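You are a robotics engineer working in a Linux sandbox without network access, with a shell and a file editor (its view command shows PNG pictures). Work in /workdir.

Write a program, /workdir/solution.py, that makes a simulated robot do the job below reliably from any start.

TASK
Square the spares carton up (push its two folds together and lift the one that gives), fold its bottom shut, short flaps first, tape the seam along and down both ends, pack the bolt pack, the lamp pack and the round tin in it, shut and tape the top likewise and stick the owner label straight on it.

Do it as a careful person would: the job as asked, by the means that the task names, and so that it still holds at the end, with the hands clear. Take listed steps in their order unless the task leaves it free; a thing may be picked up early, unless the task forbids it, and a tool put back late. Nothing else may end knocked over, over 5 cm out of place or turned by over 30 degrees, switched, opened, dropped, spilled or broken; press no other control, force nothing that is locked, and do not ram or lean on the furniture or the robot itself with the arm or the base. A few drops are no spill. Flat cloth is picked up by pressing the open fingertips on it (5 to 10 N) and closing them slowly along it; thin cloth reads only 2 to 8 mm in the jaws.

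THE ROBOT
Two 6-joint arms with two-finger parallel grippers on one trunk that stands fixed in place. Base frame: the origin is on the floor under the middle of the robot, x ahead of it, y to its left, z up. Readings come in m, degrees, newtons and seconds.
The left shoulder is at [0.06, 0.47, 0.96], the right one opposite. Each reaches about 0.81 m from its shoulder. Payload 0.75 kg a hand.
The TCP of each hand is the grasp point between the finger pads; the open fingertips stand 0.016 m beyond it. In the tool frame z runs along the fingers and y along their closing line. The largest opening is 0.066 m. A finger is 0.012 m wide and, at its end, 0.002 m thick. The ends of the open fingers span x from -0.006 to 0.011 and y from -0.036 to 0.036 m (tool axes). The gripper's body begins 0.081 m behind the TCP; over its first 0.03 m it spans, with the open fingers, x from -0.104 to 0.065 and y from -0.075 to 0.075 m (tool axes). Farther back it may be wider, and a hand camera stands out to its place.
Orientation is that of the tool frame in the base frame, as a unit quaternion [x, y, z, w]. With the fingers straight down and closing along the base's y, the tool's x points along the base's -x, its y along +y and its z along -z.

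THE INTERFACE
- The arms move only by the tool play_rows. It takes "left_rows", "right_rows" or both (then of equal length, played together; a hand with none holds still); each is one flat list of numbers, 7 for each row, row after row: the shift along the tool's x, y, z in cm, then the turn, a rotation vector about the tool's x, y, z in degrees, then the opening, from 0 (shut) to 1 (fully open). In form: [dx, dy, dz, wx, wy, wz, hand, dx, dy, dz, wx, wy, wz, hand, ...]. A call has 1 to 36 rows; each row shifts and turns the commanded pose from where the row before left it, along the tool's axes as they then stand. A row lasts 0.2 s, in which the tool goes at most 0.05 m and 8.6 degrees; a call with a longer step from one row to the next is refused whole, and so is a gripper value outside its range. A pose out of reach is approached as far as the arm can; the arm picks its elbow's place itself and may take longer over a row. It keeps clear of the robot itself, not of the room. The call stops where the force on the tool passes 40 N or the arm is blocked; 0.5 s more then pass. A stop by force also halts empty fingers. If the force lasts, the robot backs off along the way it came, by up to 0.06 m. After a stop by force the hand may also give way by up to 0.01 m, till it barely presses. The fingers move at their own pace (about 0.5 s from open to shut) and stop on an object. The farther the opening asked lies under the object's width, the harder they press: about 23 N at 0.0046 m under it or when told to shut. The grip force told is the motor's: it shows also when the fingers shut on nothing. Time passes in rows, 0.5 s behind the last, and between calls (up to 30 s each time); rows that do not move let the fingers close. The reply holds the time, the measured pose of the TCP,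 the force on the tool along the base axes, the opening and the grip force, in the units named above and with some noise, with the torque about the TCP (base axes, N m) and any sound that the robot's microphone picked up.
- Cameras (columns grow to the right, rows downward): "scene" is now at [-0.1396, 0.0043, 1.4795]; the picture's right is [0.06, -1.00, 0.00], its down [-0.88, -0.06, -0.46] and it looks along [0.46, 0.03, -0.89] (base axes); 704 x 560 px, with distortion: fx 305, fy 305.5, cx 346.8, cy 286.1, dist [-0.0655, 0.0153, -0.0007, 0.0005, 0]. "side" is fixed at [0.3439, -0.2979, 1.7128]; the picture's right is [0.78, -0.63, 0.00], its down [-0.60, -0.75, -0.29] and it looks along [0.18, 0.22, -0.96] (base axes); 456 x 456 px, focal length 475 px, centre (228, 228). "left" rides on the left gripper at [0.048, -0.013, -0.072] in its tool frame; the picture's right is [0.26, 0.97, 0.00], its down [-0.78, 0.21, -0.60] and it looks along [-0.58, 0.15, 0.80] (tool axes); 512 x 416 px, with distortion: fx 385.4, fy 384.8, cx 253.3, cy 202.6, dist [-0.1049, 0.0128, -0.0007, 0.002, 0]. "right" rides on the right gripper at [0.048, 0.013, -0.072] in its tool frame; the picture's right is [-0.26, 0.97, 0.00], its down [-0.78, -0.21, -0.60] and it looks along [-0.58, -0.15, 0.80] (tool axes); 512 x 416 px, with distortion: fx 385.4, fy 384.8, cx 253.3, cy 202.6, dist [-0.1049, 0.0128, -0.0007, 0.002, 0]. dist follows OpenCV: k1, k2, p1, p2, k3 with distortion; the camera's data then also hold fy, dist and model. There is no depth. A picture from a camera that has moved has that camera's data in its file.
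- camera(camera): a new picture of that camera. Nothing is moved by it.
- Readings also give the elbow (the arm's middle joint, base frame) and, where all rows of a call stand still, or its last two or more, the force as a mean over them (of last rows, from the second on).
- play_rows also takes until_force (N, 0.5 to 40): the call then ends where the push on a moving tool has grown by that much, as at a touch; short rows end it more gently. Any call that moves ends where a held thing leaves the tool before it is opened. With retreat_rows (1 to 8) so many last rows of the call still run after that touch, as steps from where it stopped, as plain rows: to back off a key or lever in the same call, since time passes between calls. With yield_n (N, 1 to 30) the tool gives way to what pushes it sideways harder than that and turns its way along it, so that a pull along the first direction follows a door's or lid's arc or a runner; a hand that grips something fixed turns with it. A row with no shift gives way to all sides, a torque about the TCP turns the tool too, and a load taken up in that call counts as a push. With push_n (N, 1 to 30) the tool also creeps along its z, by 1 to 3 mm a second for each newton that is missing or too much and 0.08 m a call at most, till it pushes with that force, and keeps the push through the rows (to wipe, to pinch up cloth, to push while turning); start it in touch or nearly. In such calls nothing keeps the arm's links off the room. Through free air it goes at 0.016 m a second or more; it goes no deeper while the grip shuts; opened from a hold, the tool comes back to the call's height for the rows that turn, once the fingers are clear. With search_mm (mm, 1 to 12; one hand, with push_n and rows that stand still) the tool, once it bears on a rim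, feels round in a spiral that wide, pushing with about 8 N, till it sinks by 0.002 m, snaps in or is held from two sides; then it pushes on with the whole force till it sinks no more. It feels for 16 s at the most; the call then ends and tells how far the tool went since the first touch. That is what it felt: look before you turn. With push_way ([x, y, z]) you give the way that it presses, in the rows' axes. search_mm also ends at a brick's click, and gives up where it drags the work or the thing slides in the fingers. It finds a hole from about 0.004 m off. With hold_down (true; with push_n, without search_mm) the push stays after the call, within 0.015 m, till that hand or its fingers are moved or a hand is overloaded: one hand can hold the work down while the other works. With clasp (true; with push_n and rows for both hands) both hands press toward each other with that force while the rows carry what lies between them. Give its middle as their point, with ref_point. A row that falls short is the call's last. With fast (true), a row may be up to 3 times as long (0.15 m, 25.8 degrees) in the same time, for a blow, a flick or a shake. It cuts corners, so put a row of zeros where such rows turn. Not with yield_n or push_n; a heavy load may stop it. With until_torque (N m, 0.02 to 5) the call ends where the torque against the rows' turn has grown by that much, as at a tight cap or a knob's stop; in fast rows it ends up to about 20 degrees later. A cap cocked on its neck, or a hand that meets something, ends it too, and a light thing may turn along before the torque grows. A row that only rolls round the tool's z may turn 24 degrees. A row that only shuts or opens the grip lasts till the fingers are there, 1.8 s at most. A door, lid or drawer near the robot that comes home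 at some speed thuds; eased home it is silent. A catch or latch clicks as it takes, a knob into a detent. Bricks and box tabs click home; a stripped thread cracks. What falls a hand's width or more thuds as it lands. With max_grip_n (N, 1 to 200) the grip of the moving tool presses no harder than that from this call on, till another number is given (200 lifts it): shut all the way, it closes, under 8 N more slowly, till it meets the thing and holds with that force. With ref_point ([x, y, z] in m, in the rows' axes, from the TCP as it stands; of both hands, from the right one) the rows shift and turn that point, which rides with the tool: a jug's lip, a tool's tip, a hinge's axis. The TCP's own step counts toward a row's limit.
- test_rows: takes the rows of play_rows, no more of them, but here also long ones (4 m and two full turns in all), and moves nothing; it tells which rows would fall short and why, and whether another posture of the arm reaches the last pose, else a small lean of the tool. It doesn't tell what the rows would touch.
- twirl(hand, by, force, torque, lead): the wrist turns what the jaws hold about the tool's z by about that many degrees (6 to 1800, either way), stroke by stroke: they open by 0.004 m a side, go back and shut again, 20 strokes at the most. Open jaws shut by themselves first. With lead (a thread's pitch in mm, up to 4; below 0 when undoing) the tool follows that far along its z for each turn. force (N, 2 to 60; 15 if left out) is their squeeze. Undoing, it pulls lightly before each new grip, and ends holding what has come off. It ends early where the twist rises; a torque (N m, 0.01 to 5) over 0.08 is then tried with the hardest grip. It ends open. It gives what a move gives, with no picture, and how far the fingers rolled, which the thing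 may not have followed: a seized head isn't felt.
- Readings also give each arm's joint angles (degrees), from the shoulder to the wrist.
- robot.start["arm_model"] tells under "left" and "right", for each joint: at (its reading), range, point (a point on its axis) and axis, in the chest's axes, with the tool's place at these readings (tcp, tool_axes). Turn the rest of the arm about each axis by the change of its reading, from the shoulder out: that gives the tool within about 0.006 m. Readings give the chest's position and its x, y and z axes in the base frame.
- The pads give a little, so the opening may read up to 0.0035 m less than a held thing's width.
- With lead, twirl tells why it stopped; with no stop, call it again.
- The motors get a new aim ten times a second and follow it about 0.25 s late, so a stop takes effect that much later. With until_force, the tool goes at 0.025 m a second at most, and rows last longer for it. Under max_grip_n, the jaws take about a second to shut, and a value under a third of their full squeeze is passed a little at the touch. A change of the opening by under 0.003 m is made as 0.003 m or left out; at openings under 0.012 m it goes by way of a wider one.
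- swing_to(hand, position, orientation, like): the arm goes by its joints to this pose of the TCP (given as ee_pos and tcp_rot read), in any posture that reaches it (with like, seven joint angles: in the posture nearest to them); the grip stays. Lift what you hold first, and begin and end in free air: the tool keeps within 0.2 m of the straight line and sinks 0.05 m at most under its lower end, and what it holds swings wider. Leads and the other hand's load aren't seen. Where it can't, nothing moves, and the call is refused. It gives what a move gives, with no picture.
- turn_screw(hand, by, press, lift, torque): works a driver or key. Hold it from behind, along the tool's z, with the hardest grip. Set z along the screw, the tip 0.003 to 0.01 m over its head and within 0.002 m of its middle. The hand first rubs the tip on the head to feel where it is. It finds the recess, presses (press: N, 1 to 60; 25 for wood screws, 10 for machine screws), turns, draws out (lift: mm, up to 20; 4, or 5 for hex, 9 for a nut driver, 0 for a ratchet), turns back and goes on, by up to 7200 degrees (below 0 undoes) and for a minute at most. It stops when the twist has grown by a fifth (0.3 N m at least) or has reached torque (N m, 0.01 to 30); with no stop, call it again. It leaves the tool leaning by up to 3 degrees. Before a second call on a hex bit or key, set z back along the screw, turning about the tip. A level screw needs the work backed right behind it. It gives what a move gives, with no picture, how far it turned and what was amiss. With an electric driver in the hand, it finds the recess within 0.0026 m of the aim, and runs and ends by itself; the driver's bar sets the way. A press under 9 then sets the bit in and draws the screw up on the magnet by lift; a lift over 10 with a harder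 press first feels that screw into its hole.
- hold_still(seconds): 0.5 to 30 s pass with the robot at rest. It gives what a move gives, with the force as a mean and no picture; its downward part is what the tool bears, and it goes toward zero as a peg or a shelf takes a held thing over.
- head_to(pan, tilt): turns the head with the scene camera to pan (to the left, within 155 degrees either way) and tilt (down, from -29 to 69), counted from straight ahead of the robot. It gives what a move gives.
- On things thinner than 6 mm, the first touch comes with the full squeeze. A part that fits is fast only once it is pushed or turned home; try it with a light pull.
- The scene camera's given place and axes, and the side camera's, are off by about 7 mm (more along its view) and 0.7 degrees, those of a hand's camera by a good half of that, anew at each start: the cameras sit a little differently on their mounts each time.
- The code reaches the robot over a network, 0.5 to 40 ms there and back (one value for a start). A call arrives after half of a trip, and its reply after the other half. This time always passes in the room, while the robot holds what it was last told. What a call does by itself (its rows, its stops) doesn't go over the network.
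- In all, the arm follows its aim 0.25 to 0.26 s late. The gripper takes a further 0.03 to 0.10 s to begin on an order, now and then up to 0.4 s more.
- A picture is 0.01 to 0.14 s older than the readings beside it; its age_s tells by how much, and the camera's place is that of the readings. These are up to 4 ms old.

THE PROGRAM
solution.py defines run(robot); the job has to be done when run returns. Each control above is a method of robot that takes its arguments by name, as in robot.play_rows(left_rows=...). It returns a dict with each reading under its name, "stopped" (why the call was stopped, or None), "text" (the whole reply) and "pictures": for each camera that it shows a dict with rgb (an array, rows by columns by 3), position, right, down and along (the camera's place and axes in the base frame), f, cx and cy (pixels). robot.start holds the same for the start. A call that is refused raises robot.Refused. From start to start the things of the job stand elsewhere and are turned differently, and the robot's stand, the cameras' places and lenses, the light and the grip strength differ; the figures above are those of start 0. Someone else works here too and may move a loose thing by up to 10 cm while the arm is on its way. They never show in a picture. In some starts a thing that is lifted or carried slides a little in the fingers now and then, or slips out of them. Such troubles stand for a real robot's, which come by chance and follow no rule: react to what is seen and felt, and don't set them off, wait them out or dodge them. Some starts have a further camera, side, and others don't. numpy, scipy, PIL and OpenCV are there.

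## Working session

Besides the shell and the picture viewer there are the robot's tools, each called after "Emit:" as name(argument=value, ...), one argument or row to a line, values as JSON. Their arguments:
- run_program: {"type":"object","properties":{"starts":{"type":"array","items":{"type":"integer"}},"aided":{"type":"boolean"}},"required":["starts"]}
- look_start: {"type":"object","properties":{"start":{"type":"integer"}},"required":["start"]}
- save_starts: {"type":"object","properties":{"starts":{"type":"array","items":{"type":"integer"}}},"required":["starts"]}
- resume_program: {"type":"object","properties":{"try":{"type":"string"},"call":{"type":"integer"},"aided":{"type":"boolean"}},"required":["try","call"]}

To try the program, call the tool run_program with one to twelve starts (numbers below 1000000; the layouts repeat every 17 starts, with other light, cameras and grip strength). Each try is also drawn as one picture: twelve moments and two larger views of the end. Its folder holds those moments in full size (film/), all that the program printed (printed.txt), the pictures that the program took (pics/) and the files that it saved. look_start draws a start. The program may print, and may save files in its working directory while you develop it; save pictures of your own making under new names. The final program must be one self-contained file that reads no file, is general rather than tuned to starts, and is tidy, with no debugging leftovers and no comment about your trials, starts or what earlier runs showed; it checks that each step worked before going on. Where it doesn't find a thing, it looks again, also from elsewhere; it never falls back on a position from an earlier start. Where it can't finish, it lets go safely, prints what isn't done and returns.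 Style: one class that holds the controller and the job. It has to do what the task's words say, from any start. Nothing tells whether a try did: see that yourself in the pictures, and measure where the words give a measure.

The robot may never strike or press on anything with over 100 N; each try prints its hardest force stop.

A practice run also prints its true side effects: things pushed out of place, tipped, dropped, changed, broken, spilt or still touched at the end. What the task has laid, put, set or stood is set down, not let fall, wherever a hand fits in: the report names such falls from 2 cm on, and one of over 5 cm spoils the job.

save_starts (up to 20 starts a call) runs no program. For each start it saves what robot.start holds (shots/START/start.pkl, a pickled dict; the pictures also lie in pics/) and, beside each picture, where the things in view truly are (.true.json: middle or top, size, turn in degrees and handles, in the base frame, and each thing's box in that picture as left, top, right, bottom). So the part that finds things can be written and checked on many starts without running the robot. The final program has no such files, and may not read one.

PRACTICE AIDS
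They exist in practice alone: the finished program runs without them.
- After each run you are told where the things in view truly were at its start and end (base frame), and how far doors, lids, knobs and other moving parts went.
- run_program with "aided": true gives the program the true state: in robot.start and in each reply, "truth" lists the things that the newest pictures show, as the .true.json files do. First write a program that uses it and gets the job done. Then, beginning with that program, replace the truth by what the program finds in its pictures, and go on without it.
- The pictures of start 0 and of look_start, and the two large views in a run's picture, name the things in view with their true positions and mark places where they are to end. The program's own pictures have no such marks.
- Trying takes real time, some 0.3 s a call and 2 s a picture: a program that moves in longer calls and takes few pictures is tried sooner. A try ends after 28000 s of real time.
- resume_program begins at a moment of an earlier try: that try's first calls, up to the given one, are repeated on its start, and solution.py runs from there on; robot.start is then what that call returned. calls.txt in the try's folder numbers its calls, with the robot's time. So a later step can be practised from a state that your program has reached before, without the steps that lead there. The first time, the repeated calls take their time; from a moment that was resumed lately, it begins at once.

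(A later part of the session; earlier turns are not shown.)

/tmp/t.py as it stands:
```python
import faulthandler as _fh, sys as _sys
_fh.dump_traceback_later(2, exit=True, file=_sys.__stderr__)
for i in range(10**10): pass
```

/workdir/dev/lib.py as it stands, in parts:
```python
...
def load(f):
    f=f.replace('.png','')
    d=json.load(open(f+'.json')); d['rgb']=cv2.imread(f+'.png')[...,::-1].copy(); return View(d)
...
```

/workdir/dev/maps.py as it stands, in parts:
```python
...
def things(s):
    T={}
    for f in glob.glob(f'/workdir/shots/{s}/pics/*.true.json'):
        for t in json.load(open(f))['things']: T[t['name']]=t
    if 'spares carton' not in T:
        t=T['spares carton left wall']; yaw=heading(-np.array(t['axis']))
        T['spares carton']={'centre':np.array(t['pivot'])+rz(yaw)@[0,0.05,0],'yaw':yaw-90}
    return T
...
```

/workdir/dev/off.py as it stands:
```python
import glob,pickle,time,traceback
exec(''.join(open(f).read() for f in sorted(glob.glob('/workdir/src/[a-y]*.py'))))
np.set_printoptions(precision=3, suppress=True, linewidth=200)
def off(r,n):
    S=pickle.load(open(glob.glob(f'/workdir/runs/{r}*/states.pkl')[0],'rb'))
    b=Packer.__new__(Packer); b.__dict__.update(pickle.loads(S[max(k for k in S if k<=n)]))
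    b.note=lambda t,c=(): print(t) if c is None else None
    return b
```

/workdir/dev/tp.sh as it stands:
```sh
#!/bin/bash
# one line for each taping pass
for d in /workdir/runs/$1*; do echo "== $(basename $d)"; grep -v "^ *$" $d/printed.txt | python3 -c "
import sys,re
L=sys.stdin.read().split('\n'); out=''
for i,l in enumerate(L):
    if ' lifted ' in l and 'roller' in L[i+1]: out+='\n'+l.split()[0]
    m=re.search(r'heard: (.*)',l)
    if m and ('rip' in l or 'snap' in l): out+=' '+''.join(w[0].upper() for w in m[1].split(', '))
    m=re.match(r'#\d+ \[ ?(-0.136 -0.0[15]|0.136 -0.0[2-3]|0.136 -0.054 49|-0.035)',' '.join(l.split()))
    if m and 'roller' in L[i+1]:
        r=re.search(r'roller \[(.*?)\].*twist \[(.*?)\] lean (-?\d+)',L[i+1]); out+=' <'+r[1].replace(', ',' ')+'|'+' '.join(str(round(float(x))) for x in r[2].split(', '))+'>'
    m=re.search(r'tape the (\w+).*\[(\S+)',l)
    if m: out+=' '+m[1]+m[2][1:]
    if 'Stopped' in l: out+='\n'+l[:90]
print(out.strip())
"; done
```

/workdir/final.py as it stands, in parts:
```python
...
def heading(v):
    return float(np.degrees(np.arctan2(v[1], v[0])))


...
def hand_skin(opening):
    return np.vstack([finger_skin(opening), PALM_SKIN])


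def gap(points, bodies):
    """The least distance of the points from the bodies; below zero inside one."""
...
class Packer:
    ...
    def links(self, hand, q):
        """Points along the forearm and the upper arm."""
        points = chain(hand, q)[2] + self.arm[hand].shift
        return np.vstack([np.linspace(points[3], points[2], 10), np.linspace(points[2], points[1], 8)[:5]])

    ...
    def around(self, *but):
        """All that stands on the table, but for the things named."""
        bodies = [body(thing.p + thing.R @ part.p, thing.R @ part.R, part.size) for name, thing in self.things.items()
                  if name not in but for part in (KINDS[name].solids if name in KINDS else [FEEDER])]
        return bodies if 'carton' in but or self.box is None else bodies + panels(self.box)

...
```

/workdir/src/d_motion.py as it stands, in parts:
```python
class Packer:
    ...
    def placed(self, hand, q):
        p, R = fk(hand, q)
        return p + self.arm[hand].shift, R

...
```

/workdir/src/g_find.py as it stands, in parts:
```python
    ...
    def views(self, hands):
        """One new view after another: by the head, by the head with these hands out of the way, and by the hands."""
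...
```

Emit:
run_program(
  starts=[46,18,19,25,27,58,28,30],
  aided=true,
)

```text
start 46: the program ran to its end; ended at 740 s after 381 calls; force stops 0; side effects: none; picture: runs/083_start46/film.png
truly, at the start (base frame, m): spares carton middle [0.46, 0.045, 0.722], turned -93.0 degrees; bolt pack middle [0.575, 0.396, 0.737], turned 21.0 degrees; spares carton inside top [0.415, 0.048, 0.808], turned -93.0 degrees; lamp pack middle [0.393, -0.315, 0.74], turned -121.0 degrees; round tin middle [0.452, 0.327, 0.735], turned 133.0 degrees; owner label middle [0.544, 0.26, 0.795], turned -90.0 degrees; spares carton back bottom flap middle [0.356, -0.119, 0.732], turned to 0.0 degrees (shut 90.0, open 0.0); spares carton back wall middle [0.45, -0.124, 0.732], turned to 178.0 degrees (shut 90.0, open 0.0); label feeder middle [0.57, 0.26, 0.757], turned -90.0 degrees; spares carton front bottom flap middle [0.366, 0.051, 0.722], turned to 0.0 degrees (shut 90.0, open 0.0); spares carton left bottom flap middle [0.372, 0.086, 0.729], turned to 0.0 degrees (shut 90.0, open 0.0); spares carton back top flap middle [0.543, -0.13, 0.732], turned to 0.0 degrees (shut 90.0, open 0.0); spares carton left wall middle [0.462, 0.08, 0.729], turned to 2.0 degrees (shut 90.0, open 0.0); spares carton front top flap middle [0.553, 0.04, 0.722], turned to 0.0 degrees (shut 90.0, open 0.0); spares carton left top flap middle [0.552, 0.075, 0.729], turned to 0.0 degrees (shut 90.0, open 0.0)
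truly, at the end (base frame, m): spares carton middle [0.383, -0.131, 0.772], turned 155.0 degrees; bolt pack middle [0.418, -0.007, 0.743], turned 65.0 degrees; spares carton inside top [0.419, -0.053, 0.728], turned 155.0 degrees; lamp pack middle [0.468, -0.045, 0.747], turned -118.0 degrees; round tin middle [0.502, -0.087, 0.743], turned 112.0 degrees; owner label middle [0.4, -0.088, 0.825], turned -114.0 degrees
truly, parts that move: spares carton back bottom flap turns from 90 (shut) to 0 (open) degrees: 0 at the start, -14.1 to 90.3 on the way, 90 at the end; spares carton back wall turns from 90 (shut) to 0 (open) degrees: 178 at the start, 83.8 to 178 on the way, 92.3 at the end; spares carton front bottom flap turns from 90 (shut) to 0 (open) degrees: 0 at the start, -0.1 to 90.4 on the way, 90 at the end; spares carton left bottom flap turns from 90 (shut) to 0 (open) degrees: 0 at the start, -0.3 to 172 on the way, 89.7 at the end; spares carton back top flap turns from 90 (shut) to 0 (open) degrees: 0 at the start, -2.7 to 90.4 on the way, 90.2 at the end; spares carton left wall turns from 90 (shut) to 0 (open) degrees: 2 at the start, 2 to 96.2 on the way, 87.7 at the end; spares carton front top flap turns from 90 (shut) to 0 (open) degrees: 0 at the start, -1.3 to 90.3 on the way, 90.3 at the end; spares carton left top flap turns from 90 (shut) to 0 (open) degrees: 0 at the start, -2 to 126.1 on the way, 90 at the end

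start 18: the program ran to its end; ended at 708 s after 378 calls; force stops 1, the hardest at 40 N; side effects: none; picture: runs/083_start18/film.png
truly, at the start (base frame, m): spares carton middle [0.445, 0.05, 0.722], turned -90.0 degrees; bolt pack middle [0.424, 0.384, 0.737], turned -80.0 degrees; spares carton inside top [0.4, 0.05, 0.808], turned -90.0 degrees; lamp pack middle [0.333, -0.32, 0.74], turned -93.0 degrees; round tin middle [0.318, 0.305, 0.735], turned -167.0 degrees; owner label middle [0.485, 0.265, 0.795], turned -90.0 degrees; spares carton back bottom flap middle [0.351, -0.12, 0.732], turned to 0.0 degrees (shut 90.0, open 0.0); spares carton back wall middle [0.445, -0.12, 0.732], turned to 178.0 degrees (shut 90.0, open 0.0); spares carton front bottom flap middle [0.351, 0.05, 0.722], turned to 0.0 degrees (shut 90.0, open 0.0); spares carton left bottom flap middle [0.355, 0.085, 0.729], turned to 0.0 degrees (shut 90.0, open 0.0); spares carton left wall middle [0.445, 0.085, 0.729], turned to 2.0 degrees (shut 90.0, open 0.0); spares carton back top flap middle [0.539, -0.12, 0.732], turned to 0.0 degrees (shut 90.0, open 0.0); label feeder middle [0.511, 0.265, 0.757], turned -90.0 degrees; spares carton front top flap middle [0.539, 0.05, 0.722], turned to 0.0 degrees (shut 90.0, open 0.0); spares carton left top flap middle [0.535, 0.085, 0.729], turned to 0.0 degrees (shut 90.0, open 0.0); red tape gun middle [0.519, -0.371, 0.749], turned 10.0 degrees
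truly, at the end (base frame, m): spares carton middle [0.389, -0.13, 0.772], turned 156.0 degrees; bolt pack middle [0.421, -0.006, 0.743], turned 67.0 degrees; spares carton inside top [0.424, -0.05, 0.728], turned 156.0 degrees; lamp pack middle [0.471, -0.04, 0.747], turned -115.0 degrees; round tin middle [0.507, -0.082, 0.743], turned 113.0 degrees; owner label middle [0.403, -0.089, 0.825], turned -113.0 degrees; red tape gun middle [0.504, -0.384, 0.749], turned -3.0 degrees; label feeder middle [0.511, 0.265, 0.757], turned -90.0 degrees
truly, parts that move: spares carton back bottom flap turns from 90 (shut) to 0 (open) degrees: 0 at the start, -17.1 to 90.3 on the way, 90 at the end; spares carton back wall turns from 90 (shut) to 0 (open) degrees: 178 at the start, 82.5 to 178 on the way, 92.3 at the end; spares carton front bottom flap turns from 90 (shut) to 0 (open) degrees: 0 at the start, -1.1 to 90.4 on the way, 90 at the end; spares carton left bottom flap turns from 90 (shut) to 0 (open) degrees: 0 at the start, -0.5 to 172 on the way, 89.7 at the end; spares carton left wall turns from 90 (shut) to 0 (open) degrees: 2 at the start, 2 to 97.5 on the way, 87.7 at the end; spares carton back top flap turns from 90 (shut) to 0 (open) degrees: 0 at the start, -0.9 to 90.4 on the way, 90.2 at the end; spares carton front top flap turns from 90 (shut) to 0 (open) degrees: 0 at the start, -0.6 to 90.3 on the way, 90.3 at the end; spares carton left top flap turns from 90 (shut) to 0 (open) degrees: 0 at the start, -2.1 to 126.1 on the way, 90 at the end

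start 19: the program ran to its end; ended at 761 s after 384 calls; force stops 1, the hardest at 40 N; side effects: none; picture: runs/083_start19/film.png
truly, at the start (base frame, m): spares carton middle [0.495, 0.05, 0.722], turned -90.0 degrees; bolt pack middle [0.512, 0.404, 0.737], turned 94.0 degrees; spares carton inside top [0.45, 0.05, 0.808], turned -90.0 degrees; lamp pack middle [0.359, -0.394, 0.74], turned -92.0 degrees; round tin middle [0.366, 0.248, 0.735], turned -16.0 degrees; owner label middle [0.535, 0.265, 0.795], turned -90.0 degrees; label feeder middle [0.561, 0.265, 0.757], turned -90.0 degrees; spares carton back bottom flap middle [0.401, -0.12, 0.732], turned to 0.0 degrees (shut 90.0, open 0.0); spares carton front bottom flap middle [0.401, 0.05, 0.722], turned to 0.0 degrees (shut 90.0, open 0.0); spares carton left bottom flap middle [0.405, 0.085, 0.729], turned to 0.0 degrees (shut 90.0, open 0.0); spares carton left wall middle [0.495, 0.085, 0.729], turned to 2.0 degrees (shut 90.0, open 0.0); spares carton back wall middle [0.495, -0.12, 0.732], turned to 178.0 degrees (shut 90.0, open 0.0); spares carton left top flap middle [0.585, 0.085, 0.729], turned to 0.0 degrees (shut 90.0, open 0.0); spares carton front top flap middle [0.589, 0.05, 0.722], turned to 0.0 degrees (shut 90.0, open 0.0); spares carton back top flap middle [0.589, -0.12, 0.732], turned to 0.0 degrees (shut 90.0, open 0.0)
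truly, at the end (base frame, m): spares carton middle [0.376, -0.134, 0.772], turned 155.0 degrees; bolt pack middle [0.407, -0.007, 0.743], turned -114.0 degrees; spares carton inside top [0.412, -0.055, 0.728], turned 155.0 degrees; lamp pack middle [0.459, -0.043, 0.747], turned 63.0 degrees; round tin middle [0.494, -0.085, 0.743], turned -68.0 degrees; owner label middle [0.395, -0.091, 0.825], turned -115.0 degrees; red tape gun middle [0.552, -0.387, 0.749], turned -5.0 degrees
truly, parts that move: spares carton back bottom flap turns from 90 (shut) to 0 (open) degrees: 0 at the start, -14.6 to 90.4 on the way, 90 at the end; spares carton front bottom flap turns from 90 (shut) to 0 (open) degrees: 0 at the start, -0.4 to 90.5 on the way, 90 at the end; spares carton left bottom flap turns from 90 (shut) to 0 (open) degrees: 0 at the start, -1.1 to 171.2 on the way, 89.7 at the end; spares carton left wall turns from 90 (shut) to 0 (open) degrees: 2 at the start, 2 to 93.8 on the way, 89.2 at the end; spares carton back wall turns from 90 (shut) to 0 (open) degrees: 178 at the start, 86.2 to 178 on the way, 90.8 at the end; spares carton left top flap turns from 90 (shut) to 0 (open) degrees: 0 at the start, -2 to 126 on the way, 90 at the end; spares carton front top flap turns from 90 (shut) to 0 (open) degrees: 0 at the start, -1.4 to 90.3 on the way, 90.3 at the end; spares carton back top flap turns from 90 (shut) to 0 (open) degrees: 0 at the start, -1 to 90.4 on the way, 90.2 at the end

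start 25: the program ran to its end; ended at 731 s after 374 calls; force stops 0; side effects: none; picture: runs/083_start25/film.png
truly, at the start (base frame, m): spares carton middle [0.406, -0.004, 0.722], turned -95.0 degrees; bolt pack middle [0.295, 0.245, 0.737], turned 165.0 degrees; spares carton inside top [0.361, -0.001, 0.808], turned -95.0 degrees; lamp pack middle [0.328, -0.403, 0.74], turned -126.0 degrees; round tin middle [0.315, 0.393, 0.735], turned 36.0 degrees; owner label middle [0.485, 0.27, 0.795], turned -105.0 degrees; spares carton back bottom flap middle [0.299, -0.166, 0.732], turned to 0.0 degrees (shut 90.0, open 0.0); spares carton back wall middle [0.393, -0.174, 0.732], turned to 178.0 degrees (shut 90.0, open 0.0); spares carton front bottom flap middle [0.312, 0.003, 0.722], turned to 0.0 degrees (shut 90.0, open 0.0); spares carton left bottom flap middle [0.319, 0.038, 0.729], turned to 0.0 degrees (shut 90.0, open 0.0); spares carton left wall middle [0.409, 0.031, 0.729], turned to 2.0 degrees (shut 90.0, open 0.0); spares carton back top flap middle [0.486, -0.181, 0.732], turned to 0.0 degrees (shut 90.0, open 0.0); spares carton front top flap middle [0.499, -0.012, 0.722], turned to 0.0 degrees (shut 90.0, open 0.0); label feeder middle [0.51, 0.263, 0.757], turned -105.0 degrees; spares carton left top flap middle [0.498, 0.024, 0.729], turned to 0.0 degrees (shut 90.0, open 0.0); red tape gun middle [0.558, -0.37, 0.749], turned -9.0 degrees
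truly, at the end (base frame, m): spares carton middle [0.384, -0.127, 0.772], turned 156.0 degrees; bolt pack middle [0.418, -0.002, 0.743], turned 65.0 degrees; lamp pack middle [0.467, -0.037, 0.747], turned -118.0 degrees; round tin middle [0.501, -0.08, 0.743], turned -46.0 degrees; owner label middle [0.401, -0.083, 0.825], turned -114.0 degrees; red tape gun middle [0.543, -0.366, 0.749], turned -9.0 degrees; label feeder middle [0.51, 0.263, 0.757], turned -105.0 degrees
truly, parts that move: spares carton back bottom flap turns from 90 (shut) to 0 (open) degrees: 0 at the start, -19 to 90.3 on the way, 90 at the end; spares carton back wall turns from 90 (shut) to 0 (open) degrees: 178 at the start, 84.6 to 178 on the way, 92.3 at the end; spares carton front bottom flap turns from 90 (shut) to 0 (open) degrees: 0 at the start, -0.5 to 90.4 on the way, 90 at the end; spares carton left bottom flap turns from 90 (shut) to 0 (open) degrees: 0 at the start, -0.5 to 172 on the way, 89.7 at the end; spares carton left wall turns from 90 (shut) to 0 (open) degrees: 2 at the start, 2 to 95.4 on the way, 87.7 at the end; spares carton back top flap turns from 90 (shut) to 0 (open) degrees: 0 at the start, -1.2 to 90.4 on the way, 90.2 at the end; spares carton front top flap turns from 90 (shut) to 0 (open) degrees: 0 at the start, -1.2 to 90.3 on the way, 90.3 at the end; spares carton left top flap turns from 90 (shut) to 0 (open) degrees: 0 at the start, -2 to 126 on the way, 90 at the end

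start 27: the program ran to its end; ended at 466 s after 274 calls; force stops 0; side effects: spares bolts is still touched; picture: runs/083_start27/film.png
truly, at the start (base frame, m): bolt pack middle [0.495, 0.247, 0.737], turned 156.0 degrees; spares carton inside top [0.367, 0.053, 0.808], turned -83.0 degrees; lamp pack middle [0.368, -0.339, 0.74], turned -84.0 degrees; round tin middle [0.356, 0.331, 0.735], turned 24.0 degrees; owner label middle [0.609, 0.27, 0.795], turned -101.0 degrees; spares carton back bottom flap middle [0.339, -0.121, 0.732], turned to 0.0 degrees (shut 90.0, open 0.0); spares carton back wall middle [0.432, -0.11, 0.732], turned to 178.0 degrees (shut 90.0, open 0.0); spares carton front bottom flap middle [0.318, 0.047, 0.722], turned to 0.0 degrees (shut 90.0, open 0.0); spares carton left bottom flap middle [0.317, 0.082, 0.729], turned to 0.0 degrees (shut 90.0, open 0.0); spares carton left wall middle [0.406, 0.094, 0.729], turned to 2.0 degrees (shut 90.0, open 0.0); label feeder middle [0.635, 0.265, 0.757], turned -101.0 degrees; spares carton back top flap middle [0.525, -0.098, 0.732], turned to 0.0 degrees (shut 90.0, open 0.0); spares carton front top flap middle [0.504, 0.071, 0.722], turned to 0.0 degrees (shut 90.0, open 0.0); spares carton left top flap middle [0.496, 0.105, 0.729], turned to 0.0 degrees (shut 90.0, open 0.0)
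truly, at the end (base frame, m): spares carton middle [0.34, 0.045, 0.772], turned 75.0 degrees; bolt pack middle [0.448, 0.021, 0.954], turned 178.0 degrees; spares carton inside top [0.424, 0.023, 0.728], turned 75.0 degrees; lamp pack middle [0.443, -0.018, 0.747], turned -17.0 degrees; round tin middle [0.412, -0.069, 0.743], turned -142.0 degrees; owner label middle [0.609, 0.27, 0.795], turned -101.0 degrees; spares carton back top flap middle [0.507, -0.001, 0.866], turned to 0.3 degrees (shut 90.0, open 0.0); spares carton front top flap middle [0.339, 0.045, 0.866], turned to -1.2 degrees (shut 90.0, open 0.0); spares carton right top flap middle [0.449, 0.116, 0.855], turned to 34.4 degrees (shut 90.0, open 0.0); spares carton left top flap middle [0.393, -0.097, 0.862], turned to -1.2 degrees (shut 90.0, open 0.0); spares carton back wall middle [0.508, -0.002, 0.772], turned to 89.3 degrees (shut 90.0, open 0.0); spares carton right wall middle [0.455, 0.14, 0.772], turned to 90.7 degrees (shut 90.0, open 0.0); spares carton left wall middle [0.393, -0.096, 0.772], turned to 90.7 degrees (shut 90.0, open 0.0); spares carton back bottom flap middle [0.466, 0.009, 0.722], turned to 90.2 degrees (shut 90.0, open 0.0); spares carton front bottom flap middle [0.382, 0.034, 0.722], turned to 90.2 degrees (shut 90.0, open 0.0); spares carton right bottom flap middle [0.443, 0.098, 0.726], turned to 89.9 degrees (shut 90.0, open 0.0)
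truly, parts that move: spares carton back bottom flap turns from 90 (shut) to 0 (open) degrees: 0 at the start, -14.8 to 90.4 on the way, 90.2 at the end; spares carton back wall turns from 90 (shut) to 0 (open) degrees: 178 at the start, 82.8 to 178 on the way, 89.3 at the end; spares carton front bottom flap turns from 90 (shut) to 0 (open) degrees: 0 at the start, -0.7 to 90.3 on the way, 90.2 at the end; spares carton left bottom flap turns from 90 (shut) to 0 (open) degrees: 0 at the start, -0.1 to 172 on the way, 89.8 at the end; spares carton left wall turns from 90 (shut) to 0 (open) degrees: 2 at the start, 2 to 97.2 on the way, 90.7 at the end; spares carton back top flap turns from 90 (shut) to 0 (open) degrees: 0 at the start, -1.6 to 2 on the way, 0.3 at the end; spares carton front top flap turns from 90 (shut) to 0 (open) degrees: 0 at the start, -1.2 to 4.4 on the way, -1.2 at the end; spares carton left top flap turns from 90 (shut) to 0 (open) degrees: 0 at the start, -2 to 0 on the way, -1.2 at the end

start 58: the program ran to its end; ended at 751 s after 366 calls; force stops 0; side effects: none; picture: runs/083_start58/film.png
truly, at the start (base frame, m): spares carton middle [0.428, 0.036, 0.722], turned -93.0 degrees; bolt pack middle [0.289, 0.261, 0.737], turned 62.0 degrees; spares carton inside top [0.384, 0.038, 0.808], turned -93.0 degrees; lamp pack middle [0.297, -0.363, 0.74], turned -93.0 degrees; round tin middle [0.326, 0.375, 0.735], turned -103.0 degrees; owner label middle [0.445, 0.269, 0.795], turned -92.0 degrees; spares carton back bottom flap middle [0.326, -0.129, 0.732], turned to 0.0 degrees (shut 90.0, open 0.0); spares carton back wall middle [0.42, -0.134, 0.732], turned to 178.0 degrees (shut 90.0, open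 0.0); label feeder middle [0.471, 0.269, 0.757], turned -92.0 degrees; spares carton front bottom flap middle [0.335, 0.04, 0.722], turned to 0.0 degrees (shut 90.0, open 0.0); spares carton left bottom flap middle [0.34, 0.075, 0.729], turned to 0.0 degrees (shut 90.0, open 0.0); spares carton back top flap middle [0.514, -0.138, 0.732], turned to 0.0 degrees (shut 90.0, open 0.0); spares carton left wall middle [0.43, 0.071, 0.729], turned to 2.0 degrees (shut 90.0, open 0.0); spares carton front top flap middle [0.522, 0.031, 0.722], turned to 0.0 degrees (shut 90.0, open 0.0); spares carton left top flap middle [0.52, 0.067, 0.729], turned to 0.0 degrees (shut 90.0, open 0.0); red tape gun middle [0.524, -0.362, 0.749], turned 4.0 degrees
truly, at the end (base frame, m): spares carton middle [0.383, -0.129, 0.772], turned 154.0 degrees; bolt pack middle [0.424, -0.006, 0.743], turned -114.0 degrees; lamp pack middle [0.471, -0.037, 0.747], turned -116.0 degrees; round tin middle [0.501, -0.089, 0.743], turned 170.0 degrees; owner label middle [0.398, -0.083, 0.825], turned -115.0 degrees; label feeder middle [0.471, 0.269, 0.757], turned -92.0 degrees; red tape gun middle [0.512, -0.366, 0.749], turned -2.0 degrees
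truly, parts that move: spares carton back bottom flap turns from 90 (shut) to 0 (open) degrees: 0 at the start, -13.7 to 90.3 on the way, 90 at the end; spares carton back wall turns from 90 (shut) to 0 (open) degrees: 178 at the start, 85.4 to 178 on the way, 92.3 at the end; spares carton front bottom flap turns from 90 (shut) to 0 (open) degrees: 0 at the start, -0.9 to 90.4 on the way, 90 at the end; spares carton left bottom flap turns from 90 (shut) to 0 (open) degrees: 0 at the start, -1 to 172 on the way, 89.7 at the end; spares carton back top flap turns from 90 (shut) to 0 (open) degrees: 0 at the start, -1.3 to 90.3 on the way, 90.2 at the end; spares carton left wall turns from 90 (shut) to 0 (open) degrees: 2 at the start, 2 to 94.6 on the way, 87.7 at the end; spares carton front top flap turns from 90 (shut) to 0 (open) degrees: 0 at the start, -0.2 to 90.3 on the way, 90.3 at the end; spares carton left top flap turns from 90 (shut) to 0 (open) degrees: 0 at the start, -2.1 to 126 on the way, 90 at the end

start 28: the program ran to its end; ended at 147 s after 84 calls; force stops 0; side effects: none; picture: runs/083_start28/film.png
truly, at the start (base frame, m): spares carton middle [0.462, -0.009, 0.722], turned -79.0 degrees; bolt pack middle [0.342, 0.284, 0.737], turned 158.0 degrees; spares carton inside top [0.418, -0.017, 0.808], turned -79.0 degrees; lamp pack middle [0.304, -0.367, 0.74], turned -83.0 degrees; round tin middle [0.38, 0.422, 0.735], turned -130.0 degrees; owner label middle [0.508, 0.265, 0.795], turned -58.0 degrees; spares carton back bottom flap middle [0.401, -0.193, 0.732], turned to 0.0 degrees (shut 90.0, open 0.0); spares carton front bottom flap middle [0.37, -0.026, 0.722], turned to 0.0 degrees (shut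 90.0, open 0.0); spares carton left bottom flap middle [0.367, 0.009, 0.729], turned to 0.0 degrees (shut 90.0, open 0.0); label feeder middle [0.53, 0.279, 0.757], turned -58.0 degrees; spares carton back wall middle [0.494, -0.176, 0.732], turned to 178.0 degrees (shut 90.0, open 0.0); spares carton left wall middle [0.456, 0.025, 0.729], turned to 2.0 degrees (shut 90.0, open 0.0); spares carton back top flap middle [0.586, -0.159, 0.732], turned to 0.0 degrees (shut 90.0, open 0.0); spares carton front top flap middle [0.554, 0.008, 0.722], turned to 0.0 degrees (shut 90.0, open 0.0); spares carton left top flap middle [0.544, 0.042, 0.729], turned to 0.0 degrees (shut 90.0, open 0.0); red tape gun middle [0.514, -0.401, 0.749], turned 8.0 degrees
truly, at the end (base frame, m): bolt pack middle [0.342, 0.284, 0.737], turned 158.0 degrees; spares carton inside top [0.433, -0.014, 0.808], turned -79.0 degrees; lamp pack middle [0.304, -0.367, 0.74], turned -83.0 degrees; round tin middle [0.38, 0.422, 0.735], turned -130.0 degrees; owner label middle [0.508, 0.265, 0.795], turned -58.0 degrees; red tape gun middle [0.514, -0.401, 0.749], turned 8.0 degrees; label feeder middle [0.53, 0.279, 0.757], turned -58.0 degrees; spares carton right bottom flap middle [0.427, -0.224, 0.725], turned to 0.1 degrees (shut 90.0, open 0.0); spares carton back bottom flap middle [0.417, -0.191, 0.731], turned to 0.2 degrees (shut 90.0, open 0.0)
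truly, parts that move: spares carton back bottom flap turns from 90 (shut) to 0 (open) degrees: 0 at the start, 0 to 0.2 on the way, 0.2 at the end; spares carton front bottom flap turns from 90 (shut) to 0 (open) degrees: 0 at the start, 0 to 0.3 on the way, 0.2 at the end; spares carton left bottom flap turns from 90 (shut) to 0 (open) degrees: 0 at the start, 0 to 0.2 on the way, 0.2 at the end; spares carton back wall turns from 90 (shut) to 0 (open) degrees: 178 at the start, 177.5 to 178 on the way, 178 at the end; spares carton left wall turns from 90 (shut) to 0 (open) degrees: 2 at the start, 2 to 2.5 on the way, 2 at the end; spares carton back top flap turns from 90 (shut) to 0 (open) degrees: 0 at the start, 0 to 0.3 on the way, 0.1 at the end; spares carton front top flap turns from 90 (shut) to 0 (open) degrees: 0 at the start, 0 to 0.3 on the way, 0.3 at the end; spares carton left top flap turns from 90 (shut) to 0 (open) degrees: 0 at the start, -0.3 to 0.1 on the way, -0.3 at the end

start 30: the program ran to its end; ended at 693 s after 379 calls; force stops 0; side effects: none; picture: runs/083_start30/film.png
truly, at the start (base frame, m): spares carton middle [0.391, 0.079, 0.722], turned -91.0 degrees; bolt pack middle [0.299, 0.267, 0.737], turned 42.0 degrees; spares carton inside top [0.346, 0.08, 0.808], turned -91.0 degrees; lamp pack middle [0.274, -0.324, 0.74], turned -77.0 degrees; round tin middle [0.387, 0.463, 0.735], turned 119.0 degrees; owner label middle [0.508, 0.264, 0.795], turned -86.0 degrees; spares carton back wall middle [0.387, -0.091, 0.732], turned to 178.0 degrees (shut 90.0, open 0.0); spares carton back bottom flap middle [0.293, -0.088, 0.732], turned to 0.0 degrees (shut 90.0, open 0.0); label feeder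 middle [0.534, 0.266, 0.757], turned -86.0 degrees; spares carton right wall middle [0.386, -0.126, 0.725], turned to 2.0 degrees (shut 90.0, open 0.0); spares carton right bottom flap middle [0.296, -0.124, 0.725], turned to -0.0 degrees (shut 90.0, open 0.0); spares carton back top flap middle [0.481, -0.093, 0.732], turned to 0.0 degrees (shut 90.0, open 0.0); spares carton front bottom flap middle [0.297, 0.081, 0.722], turned to 0.0 degrees (shut 90.0, open 0.0); spares carton left wall middle [0.392, 0.114, 0.729], turned to 2.0 degrees (shut 90.0, open 0.0); spares carton left bottom flap middle [0.302, 0.116, 0.729], turned to 0.0 degrees (shut 90.0, open 0.0); spares carton right top flap middle [0.476, -0.128, 0.725], turned to -0.0 degrees (shut 90.0, open 0.0)
truly, at the end (base frame, m): spares carton middle [0.388, -0.122, 0.772], turned 156.0 degrees; bolt pack middle [0.417, 0.001, 0.743], turned 66.0 degrees; spares carton inside top [0.424, -0.043, 0.728], turned 156.0 degrees; lamp pack middle [0.471, -0.03, 0.747], turned -113.0 degrees; round tin middle [0.507, -0.076, 0.743], turned 122.0 degrees; owner label middle [0.406, -0.08, 0.825], turned -114.0 degrees; red tape gun middle [0.456, -0.351, 0.749], turned -9.0 degrees; label feeder middle [0.534, 0.266, 0.757], turned -86.0 degrees
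truly, parts that move: spares carton back wall turns from 90 (shut) to 0 (open) degrees: 178 at the start, 83.8 to 178 on the way, 92.2 at the end; spares carton back bottom flap turns from 90 (shut) to 0 (open) degrees: 0 at the start, -15.7 to 90.3 on the way, 90 at the end; spares carton right wall turns from 90 (shut) to 0 (open) degrees: 2 at the start, 2 to 96.2 on the way, 87.8 at the end; spares carton right bottom flap turns from 90 (shut) to 0 (open) degrees: -0 at the start, -0.7 to 127.9 on the way, 89.7 at the end; spares carton back top flap turns from 90 (shut) to 0 (open) degrees: 0 at the start, -2.3 to 90.4 on the way, 90.2 at the end; spares carton front bottom flap turns from 90 (shut) to 0 (open) degrees: 0 at the start, -0.5 to 90.4 on the way, 90 at the end; spares carton left wall turns from 90 (shut) to 0 (open) degrees: 2 at the start, 2 to 96.2 on the way, 87.8 at the end; spares carton left bottom flap turns from 90 (shut) to 0 (open) degrees: 0 at the start, -0.1 to 172 on the way, 89.7 at the end
```

```bash
cd /workdir; for s in 46 18 19 25 27 58 28 30; do dev/tp.sh 083_start$s | cut -c1-230; grep -h -E "not clear|passed 40|force on the tool passed" runs/083_start$s/printed.txt | cut -c1-140; done; python3 dev/t.py 083_start28 -26 | grep -v "q 0.[6-9]" | cut -c1-200
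```

```text
== 083_start46
#134 <-136 3 -55|-2 14 0> RR <-136 -1 -13|-2 14 0> R RR <-35 -1 11|0 1 0> RRR <136 18 -36|-5 -14 4> R <137 10 -28|-5 -16 6> R S seam.58 near.64 far.1
#319 R <-139 20 -61|-5 14 0> SR <-138 15 -18|-5 14 0> R RR <-33 2 11|0 0 1> RRR R <134 10 -34|-2 -12 1> <136 9 -28|-3 -14 3> RSR S seam.58 near.58 far.44
== 083_start18
#130 <-135 5 -62|-1 12 1> R <-136 5 -21|-1 12 1> R RR <-37 1 11|0 2 0> R RRR R <136 7 -32|-2 -11 1> <135 6 -23|-3 -12 2> R S seam.57 near.64 far.16
#311 R <-136 10 -61|-2 11 2> SR <-138 15 -19|-2 12 2> R RR <-37 7 11|-1 2 0> RRR R <135 6 -30|-1 -10 -1> <135 8 -21|-1 -10 0> R S seam.56 near.49 far.46
   #300 stopped in row 2 (left hand): the force on the tool passed its limit at 40 N
== 083_start19
#133 <-136 5 -56|-2 12 1> R <-136 -2 -11|-2 12 1> R RR <-35 1 12|0 0 1> RRR R <134 11 -27|-4 -12 2> R <136 4 -18|-4 -12 3> R S seam.58 near.68 far.25
#319 R <-135 7 -61|-1 11 2> SR <-138 4 -18|-2 12 2> R RR <-36 3 11|0 0 1> RRR R <134 12 -28|-3 -11 2> R <134 8 -17|-3 -11 1> S seam.57 near.57 far.46
   #304 stopped in row 12 (left hand): the force on the tool passed its limit at 40 N
== 083_start25
#123 <-136 5 -56|-2 14 0> RR <-137 0 -14|-2 14 0> R RR <-30 2 11|-1 0 1> RRR <135 12 -35|-4 -14 3> R <137 7 -24|-5 -14 4> R S seam.56 near.65 far.11
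#309 R <-137 2 -54|-1 14 0> SRR <-138 -2 -12|-2 14 0> R RR <-39 1 11|-1 1 0> RRR R <134 11 -37|-3 -14 3> <136 7 -29|-4 -15 5> RSR S seam.55 near.63 far.42
== 083_start27
#134 <-135 -1 -58|-1 13 0> R <-136 -8 -12|-1 14 0> R RR <-36 2 11|0 0 0> RRR R <136 14 -36|-4 -15 4> <136 6 -25|-5 -16 5> R S seam.55 near.65 far.37
Stopped, as a pose is out of reach of the left arm. Not done: packing, folding the top shu
The hands are not clear, as a pose is out of reach of the left arm.
== 083_start58
#123 <-137 6 -55|-3 12 1> RR <-136 6 -13|-3 12 2> R RR <-32 2 11|0 0 1> RRR R <136 10 -29|-3 -12 2> <136 10 -21|-3 -13 3> S seam.56 near.51 far.14
#307 R <-138 -3 -57|1 10 2> SR <-140 2 -13|0 11 1> R RR <-33 1 11|0 0 1> RRR R <137 4 -29|-1 -13 1> R <135 7 -18|-2 -12 1> RSR S seam.55 near.61 far.44
== 083_start28
Stopped, as a pose is out of reach of the left arm. Not done: squaring the carton up, fold
== 083_start30
#120 <-136 7 -57|-2 14 0> RR <-135 0 -12|-2 14 1> R RR <-32 1 12|0 0 1> RRR <135 16 -34|-4 -14 4> R <137 7 -26|-5 -16 5> R S seam.55 near.64 far.09
#320 R <-138 5 -59|-2 14 -1> SRR <-137 -5 -11|-2 14 -1> R RR <-32 2 11|0 0 1> RRR R <135 14 -34|-3 -14 3> <136 6 -24|-4 -15 4> RSR S seam.56 near.63 far.23
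== 083_start28
#58 swung L[445 221 892]e[-3 1 -4]F[-1 0 -5]w0
#63 swung L[456 134 828]e[-1 1 -1]F[-2 4 3]w0
#72 stopped in row 9 (right hand): the arm was blocked; the commanded pose is now the measured one
#72 pushed L[462 131 736]e[0 0 0]F[0 -2 0]w0 R[545 -290 742]e[0 0 0]F[2 0 0]w46
#73 stopped in row 6 (right hand): the arm was blocked; the commanded pose is now the measured one
#73 gave R[547 -286 769]e[0 0 0]F[-8 -3 2]w46 | C[496 -85 727] h102 r0 t90 s2
#74 55 L[451 122 736]e[-8 -10 0]F[1 -4 -1]w0 R[527 -208 882]e[-2 14 11]F[-7 -4 -2]w46 | C[491 -93 727] h104 r0 t90 s2
#77 seen L[462 134 845]e[2 -3 10]F[3 -4 -5]w0 R[530 -243 978]e[1 -1 6]F[0 0 -4]w46 | C[493 -90 727] h101 r-0 t90 s2
#79 swung L[461 178 913]e[-1 0 -2]F[7 -5 -4]w0
chose right room 0.0047 cost 0.0018
chose right room -0.0050 cost 0.0018
chose right room -0.0022 cost 0.0018
chose right room 0.0047 cost 0.0018
Traceback (most recent call last):
part()
self.make_room()
self.travel(**{hand: [moved(w 0.04 * Z)] for hand w in tops.items()})
raise RuntimeError(f'a pose is out of reach of the {hand} arm')
RuntimeError: a pose is out of reach of the left arm
Stopped as a pose is out of reach of the left arm. Not done: squaring the carton up folding the bottom shut taping the bottom packing folding the top shut taping the top labelling
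```

```bash
cd /workdir && python3 dev/t.py 083_start27 215 274 | grep -v "q 0.[6-9]" | cut -c1-230 | tail -32; sed -n 75,111p src/k_pack.py
```

```text
lamp pack [ 369.5 -335.3 -82.5] q 0.59 c 0.20
lamp pack by right: [ 369.3 -334.5 -84.3] q 1.00 c 0.40
lamp pack by right: [ 369.6 -335.7 -84.4] q 1.00 c 0.39
#228 gripped R[372 -340 758]e[2 -3 -2]F[-2 0 4]w45
#231 lifted R[370 -340 839]e[1 -3 -1]F[1 0 -5]w45 lamp[367 -339 821]y-85
#237 over R[441 6 966]e[1 -1 -1]F[5 8 2]w45 lamp[435 1 947]y0
#239 down R[442 -19 774]e[2 -2 -1]F[0 0 2]w45 lamp[434 -24 754]y0
#240 set R[442 -31 769]e[1 -1 2]F[-2 -4 2]w45 lamp[434 -36 749]y0
inside [0.52 0.33]
#248 seen roun[411 -88 743]y-128 lamp[433 -37 747]y0
bolt pack [497.6 255.8 -17.1] q 0.54 c 0.65
#257 gripped L[486 255 756]e[0 1 1]F[-5 3 5]w52
#260 lifted L[487 256 832]e[1 2 -4]F[-1 0 -9]w51 bolt[492 248 811]y159
#265 over L[442 7 963]e[1 0 0]F[5 -9 -4]w50 | C[418 -28 772] h81 r-0 t0 s91 roun[406 -114 743]y-137 lamp[435 -64 747]y-9 bolt[446 2 941]y176
#267 stopped in row 5 (left hand): the force on the tool changed by as much as was asked; the commanded pose now lies on the row's line as far along as the tool got
#268 down L[443 31 848]e[0 0 0]F[1 -4 0]w50 rt5 bolt[448 25 827]y175
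#269 set L[444 10 798]e[3 -16 37]F[-11 11 20]w50 | C[425 19 772] h75 r0 t0 s91 rt68 roun[412 -71 743]y-142 lamp[443 -22 747]y-17 bolt[450 4 781]y177
Traceback (most recent call last):
if self.put_in(name):
raise RuntimeError(f'the {name} does not go down into the carton')
RuntimeError: the bolt pack does not go down into the carton
During handling of the above exception another exception occurred:
Traceback (most recent call last):
part()
self.pack(name)
self.stand_clear()
self.travel(**{hand: arm.back})
raise RuntimeError(f'a pose is out of reach of the {hand} arm')
RuntimeError: a pose is out of reach of the left arm
Stopped as a pose is out of reach of the left arm. Not done: packing folding the top shut taping the top labelling
The hands are not clear as a pose is out of reach of the left arm.
#274 end L[441 26 972]e[0 0 10]F[-2 1 -7]w50 | C[424 22 772] h75 r0 t0 s91 rt34 lamp[443 -18 747]y-17 bolt[448 21 954]y178
        self.travel(**{hand: ways})
        self.settle(hand)
        self.note('over', ['scene', hand])
        self.move(speed=0.08, **{hand: ways[1]})
        self.move(speed=0.08, options=CAUTIOUS, **{hand: ways[2]})
        self.note('down')
        self.move(speed=0.03, **{hand: ways[3:]})
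        self.note('set')
        if self.miss(hand)[2] > 0.02:
            raise RuntimeError(f'the {name} does not go down into the carton')
        self.unload(hand)
        self.jaws(200, **{hand: size[1] + 0.006})
        self.move(speed=0.1, **{hand: [inside(set_down, 0.03), inside(lowered, 0.05)]})
        close = self.look(hand)
        self.move(speed=0.1, **{hand: ways[1::-1]})
        self.travel(**{hand: None})
        top = ways[-1].p + (level_grid(*np.outer(size[:2], (-0.35, 0.35)).ravel(), size[2] / 2, 0.005) - grip.p) @ Q.T
        self.note(f'  inside {[round(showing(view, KINDS[name].colours, top), 2) for view in (close, self.look("scene"))]}', None)
        return max(showing(view, KINDS[name].colours, top) for view in (close, self.look('scene'))) > 0.2

    def pack(self, name):
        for _ in range(3):
            self.find(name)
            try:
                if self.put_in(name):
                    return self.find_carton()
            except RuntimeError:
                self.stand_clear()
        raise RuntimeError(f'the {name} does not get into the carton')

    def pack_all(self):
        self.turn_carton(0.415, 0.005, 90)
        self.let_go(*HANDS)
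        self.travel(left=None, right=None)
        self.find_carton()
        for name in GOODS:
            self.pack(name)
```

```bash
cd /workdir && cat src/h_square.py | sed -n 1,125p; python3 dev/t.py 083_start28 36 72 | cut -c1-200 | head -24
```

```text
    # ------------------------------------------------- squaring the carton up

    def on_table(self, spot, R, grip, toward, lift=0.0, push=(0, 0, 0)):
        """The waypoint with the fingertips on the table and their foremost low corner at a spot."""
        tips = np.vstack([finger[:4] for finger in finger_points(grip)]) @ R.T
        return way(spot - toward * (tips @ toward).max() + (lift - tips[:, 2].min()) * Z, R, grip, push)

    def stop_pose(self, fold, yaw, aside):
        """How the left hand can bear on the lower layer of the left fold: its axes, and where along the fold."""
        Q, options, points = rz(yaw), [], hand_skin(0.0)
        for roll, lean, back in itertools.product(range(0, 360, 15), range(20, 36, 3), range(-10, 41, 10)):
            R = ry(-back) @ rx(-lean) @ rz(roll) @ frame(-Z, Y)
            edges = np.vstack([finger[:8] for finger in finger_points(0.0)]) @ R.T
            foremost = edges[edges[:, 1].argmin()]
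            height = foremost[2] - edges[:, 2].min()
            if 0.0015 < height < 0.0044:
                beyond = (points @ R.T - foremost)[points[:, 2] < -0.02]
                more = 98 - np.degrees(np.arctan2(beyond[:, 2], -beyond[:, 1])).min()
                for along in (0.0, -0.012, -0.022, 0.012):
                    first = self.on_table(fold + Q @ [along, 0.008, 0], Q @ R, 0.0, -Q[:, 1])
                    last = self.on_table(aside + along * X, rx(-more) @ R, 0.0, -Y, 0.03)
                    middle = self.on_table(aside + along * X, R, 0.0, -Y)
                    ways = [moved(first, 0.09 * Z), first, middle, last, moved(middle, 0.07 * Y)]
                    cost = 0.1 * abs(along) + 1e-4 * more + 2 * abs(height - 0.003)
                    options.append((cost, ways, (ways, R, more, along)))
        return self.choose('left', options, [FURNITURE[1], *self.around('carton')])

    def pusher_pose(self, fold, yaw, along):
        """How the right hand's two fingers can bear on the top edge of the right fold."""
        Q, options = rz(yaw), []
        for side, lean, grip, shift in itertools.product((1, -1), (6, 0), (0.046, 0.03), (0.0, 0.008, -0.008)):
            at = np.clip(along + shift, grip / 2 - 0.042, 0.042 - grip / 2)
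            R = rx(lean) @ frame(-Z, x=-side * Y)
            cost = 3e-4 * (6 - lean) + 0.002 * (side < 0) + 0.15 * (0.046 - grip) + 0.3 * abs(at - along)
            options.append((cost, [self.on_table(fold + Q @ [at, -LONG - SHORT - 0.012, 0], Q @ R, grip, Q[:, 1])],
                            (R, grip, at)))
        return self.choose('right', options, self.around('carton'), 0.008)

    def feel_table(self, poses):
        """Sets the fingertips on the table and corrects the arms' height by what they read. Tells if they got there."""
        if self.move(speed=0.08, options=CAUTIOUS, **{hand: moved(w, 0.016 * Z) for hand, w in poses.items()}):
            return False
        self.settle(*poses)
        self.move(speed=0.02, **{hand: moved(w, -0.0025 * Z) for hand, w in poses.items()})
        if max(self.miss(hand)[2] for hand in poses) > 0.01:
            return False
        for hand in poses:
            arm, (p, R) = self.arm[hand], self.pose(hand)
            high = p[2] + (np.vstack(finger_points(self.width(hand))) @ R[2]).min() - TABLE
            arm.shift, arm.mount = arm.shift - high * Z, arm.mount - high * np.eye(6)[2]
        self.move(speed=0.02, **{hand: moved(w, 0.003 * Z) for hand, w in poses.items()})
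        return True

    def beside_folds(self, by=O):
        """The waypoints that set a hand beside each fold of the flat carton, and how the hands are to push."""
        fold = self.box.p + by + self.box.R @ [(LONG + SHORT) / 2, 0, 0]
        fold[2], yaw = TABLE, heading(self.box.R[:, 2])
        aside, Q = np.array([0.445, 0.05, TABLE]), rz(yaw)
        left, stop, more, along = self.stop_pose(fold, yaw, aside)
        pusher, grip, at = self.pusher_pose(fold, yaw, along)
        right = self.on_table(fold + Q @ [at, -LONG - SHORT - 0.012, 0], Q @ pusher, grip, Q[:, 1])
        return ({'left': left, 'right': [moved(right, 0.09 * Z), right]},
                (fold, yaw, aside), (stop, more, along), (pusher, grip, at))

    def room_beside(self, by):
        """The room that the flat carton and the hands beside its folds would have if it were shifted so far."""
        bodies = self.around('carton')
        room = gap(np.vstack([skin(corners_of(part), 0.03) for part in panels(self.box)]) + by, bodies)
        if room < 0.006:
            return room - 0.01
        return min(room, *(gap(w[1].p + hand_skin(w[1].grip) @ w[1].R.T, bodies) for w in self.beside_folds(by)[0].values()))

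    def make_room(self):
        """Drags the flat carton by its top until both hands have room beside its folds."""
        for _ in range(3):
            room, by = self.room_beside(O), O
            shifts = level_grid(0.39, 0.495, -0.1, 0.005, self.box.p[2], 0.015).reshape(-1, 3) - self.box.p
            for shift in sorted(shifts, key=np.linalg.norm):
                if room < 0.007:
                    room, by = max((room, by), (self.room_beside(shift) - 0.004, shift), key=lambda place: place[0])
            self.note(f'room {self.room_beside(O):.4f} by {by} {room:.4f}', None)
            if not by.any():
                return
            tops = {hand: tip_way(self.box.p + self.box.R @ [-0.13 * SIDE[hand], BOARD, 0], frame(-Z, Y), 0.04)
                    for hand in HANDS}
            self.travel(**{hand: [moved(w, 0.04 * Z)] for hand, w in tops.items()})
            self.move(speed=0.04, **{hand: [w, way(w.p, w.R, push=-5 * Z), way(w.p + by, w.R, push=2 * unit(by) - 5 * Z)]
                                     for hand, w in tops.items()})
            self.note('dragged')
            self.move(**{hand: [moved(w, by), moved(w, by + 0.05 * Z)] for hand, w in tops.items()})
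            self.box.p += by
            self.travel(left=None, right=None)
            self.find_carton()

    def push_folds(self, force, down):
        """Pushes the two folds together, lifts the right one and brings the walls upright."""
        goals, (fold, yaw, aside), (stop, more, along), (pusher, grip, at) = self.approach_carton(self.beside_folds)
        sides = np.vstack(finger_points(grip)) @ pusher.T
        low, high = (rim[rim[:, 1].argmax()] * [0, 1, 1] for rim in (sides[:4], sides[4:8]))

        def hands(skew, push, shifted=0.0, leant=0.0, back=0.0, down=0.0):
            Q, spot = rz(yaw * (1 - shifted)), fold + shifted * (aside - fold) + back * Y
            left = self.on_table(spot + Q @ [along, 0.002 * sin(skew), 0], Q @ rx(-more * leant) @ stop, 0.0, -Q[:, 1],
                                 0.03 * leant + 0.003 * (down == 0), Q @ [0, -0.85 * push, -down])
            edge = [at, -LONG - SHORT * cos(skew) - 0.002 * sin(skew), 2 * BOARD + SHORT * sin(skew)]
            touch = low + unit(high - low) * np.interp(skew, (10, 40), (0.009, 0.012))
            return left, way(spot + Q @ (edge - touch), Q @ pusher, grip, Q @ [0, push, 0])

        def go(steps, speed):
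            left, right = zip(*steps)
            return self.move(left=list(left), right=list(right), speed=speed)

        def opens():
            go([hands(2, 0), hands(2, 0, down=down)] + [hands(2, f, down=down) for f in np.linspace(4, force, 5)], 0.02)
            self.note('pushed')
            if self.miss('left')[2] > 0.003:
                return False
            go([hands(a, force, down=down) for a in (6, 10)], 0.015)
            self.note('gave')
            if np.linalg.norm(self.miss('right') - self.miss('left')) > 0.02:
                return False
            go([hands(a, np.interp(a, (10, 16, 25, 40, 55), (force, 12, 8, 5, 3)), down=down) for a in range(13, 56, 3)],
               0.06)
            self.note('55')
== 083_start28
#36 dragged L[460 60 748]e[3 2 2]F[8 -11 4]w40 R[504 -196 750]e[1 2 3]F[-8 -7 12]w40 | C[486 -71 727] h100 r0 t90 s2
carton C[483 -71 727] h100 r0 t90 s2 q 0.95
#41 swung L[436 153 830]e[-1 -1 -1]F[1 1 2]w0
carton C[483 -71 727] h100 r0 t90 s2 q 0.96
#51 pushed L[437 141 732]e[1 1 0]F[-7 23 8]w0 R[508 -281 743]e[2 0 3]F[-4 -23 3]w46 | C[489 -70 728] h100 r0 t90 s2
#52 stopped in row 1 (right hand): the arm was blocked (hand on something outside); the commanded pose is now the measured one
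#53 55 L[433 133 738]e[-2 -8 6]F[2 -3 -4]w0 R[492 -200 880]e[-3 12 10]F[-1 -1 -4]w46 | C[493 -86 727] h102 r0 t90 s2
carton C[490 -86 727] h101 r0 t90 s2 q 0.93
carton C[490 -86 727] h101 r0 t90 s3 q 0.96
#56 seen L[437 144 841]e[1 -3 9]F[5 -4 -5]w0 R[496 -232 979]e[1 0 9]F[-1 0 -4]w46
#58 swung L[445 221 892]e[-3 1 -4]F[-1 0 -5]w0
carton C[490 -86 727] h101 r0 t90 s2 q 0.92
#63 swung L[456 134 828]e[-1 1 -1]F[-2 4 3]w0
carton C[490 -86 727] h101 r0 t90 s2 q 0.95
#72 stopped in row 9 (right hand): the arm was blocked; the commanded pose is now the measured one
#72 pushed L[462 131 736]e[0 0 0]F[0 -2 0]w0 R[545 -290 742]e[0 0 0]F[2 0 0]w46
```

```bash
cd /workdir && sed -n 125,150p src/h_square.py; rm -f v/a.png; cat > /tmp/a.py <<'EOF'
exec(open('/workdir/dev/off.py').read())
exec(open('/workdir/dev/truth.py').read())
V=pickle.load(open('/workdir/runs/083_start28/views.pkl','rb'))
for n in (51,72):
    b=off('083_start28',n); q=b.arm['right'].q; p,R=b.placed('right',q); print(n,q,p, R[:,0])
    pts=p+hand_skin(.046)@R.T
    for name in b.things:
        bodies=b.around('carton',*[m for m in b.things if m!=name]); print(name, round(gap(pts,bodies),4), round(gap(b.links('right',q),bodies)-.04,4),end='; ')
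    print(b.things['gun'].p, heading(b.things['gun'].R[:,0]), b.things['leaflet'].p)
ims=[v.rgb for v in V if v.camera=='scene' and 42<v.n<72]
print([v.n for v in V if v.camera=='scene'])
cv2.imwrite('v/a.png',np.hstack([cv2.resize(np.clip(i[200:460,300:600]*1.3,0,255).astype(np.uint8),None,fx=2,fy=2) for i in (ims[0],ims[-1])])[...,::-1])
EOF
python3 /tmp/a.py; ls runs/083_start28/film
```

```text
            self.note('55')
            self.box = lying(fold, yaw, 55)
            return self.locate_carton(self.look('scene'), skews=(2, 55)) and self.box.skew > 35

        if self.feel_table({hand: ways[1] for hand, ways in goals.items()}) and opens():
            go([hands(55, 2), hands(55, 2, 1), hands(60, 2, 1, 0.3)], 0.06)
            go([hands(a, 2, 1, min(1.0, (a - 50) / 30)) for a in range(65, 91, 5)], 0.07)
            self.note('square')
            go([hands(a, 1, 1, np.clip((a - 50) / 30, 0, 1), 0.07 * min(1.0, (90 - a) / 50)) for a in range(85, 29, -5)],
               0.07)
            self.box = lying(aside + 0.07 * Y, 0.0, 28.0)
        self.move(left=[self.shifted('left', by) for by in (O, O, [0, 0.005, 0.1])],
                  right=[self.shifted('right', by) for by in (O, [0, -0.015, 0.025], [0, -0.02, 0.1])])

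    def square_up(self):
        for force, down in ((18, 4), (19, 7), (21, 9), (22, 10)):
            self.make_room()
            self.push_folds(force, down)
            self.find_carton(skews=(2, 15, 28, 40))
            if self.box.skew > 15:
                return
            self.box.skew = 2.0
            self.travel(left=None, right=None)
            self.find_carton()
        raise RuntimeError('the carton does not open')

51 [ 20.585  44.493  86.087   7.868  48.532 -84.098] [ 0.506 -0.281  0.74 ] [ 0.164 -0.981 -0.105]
leaflet 0.1 0.06; gun 0.0275 0.06; label 0.1 0.06; feeder 0.1 0.06; bolt pack 0.1 0.06; lamp pack 0.1 0.06; round tin 0.1 0.06; [ 0.51  -0.405  0.749] 6.7795932742796765 [0.774 0.067 0.853]
72 [ 20.585  49.912  74.076  -0.565  55.781 -80.409] [ 0.545 -0.29   0.742] [ 0.196 -0.981  0.007]
leaflet 0.1 0.06; gun 0.018 0.06; label 0.1 0.06; feeder 0.1 0.06; bolt pack 0.1 0.06; lamp pack 0.1 0.06; round tin 0.1 0.06; [ 0.51  -0.405  0.749] 6.7795932742796765 [0.774 0.067 0.853]
[3, 32, 33, 34, 39, 44, 54, 56, 61, 66, 75, 77, 82, 84]
00_0s.png
01_17s.png
02_30s.png
03_42s.png
04_63s.png
05_75s.png
06_86s.png
07_99s.png
08_114s.png
09_130s.png
10_141s.png
11_147s.png
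```

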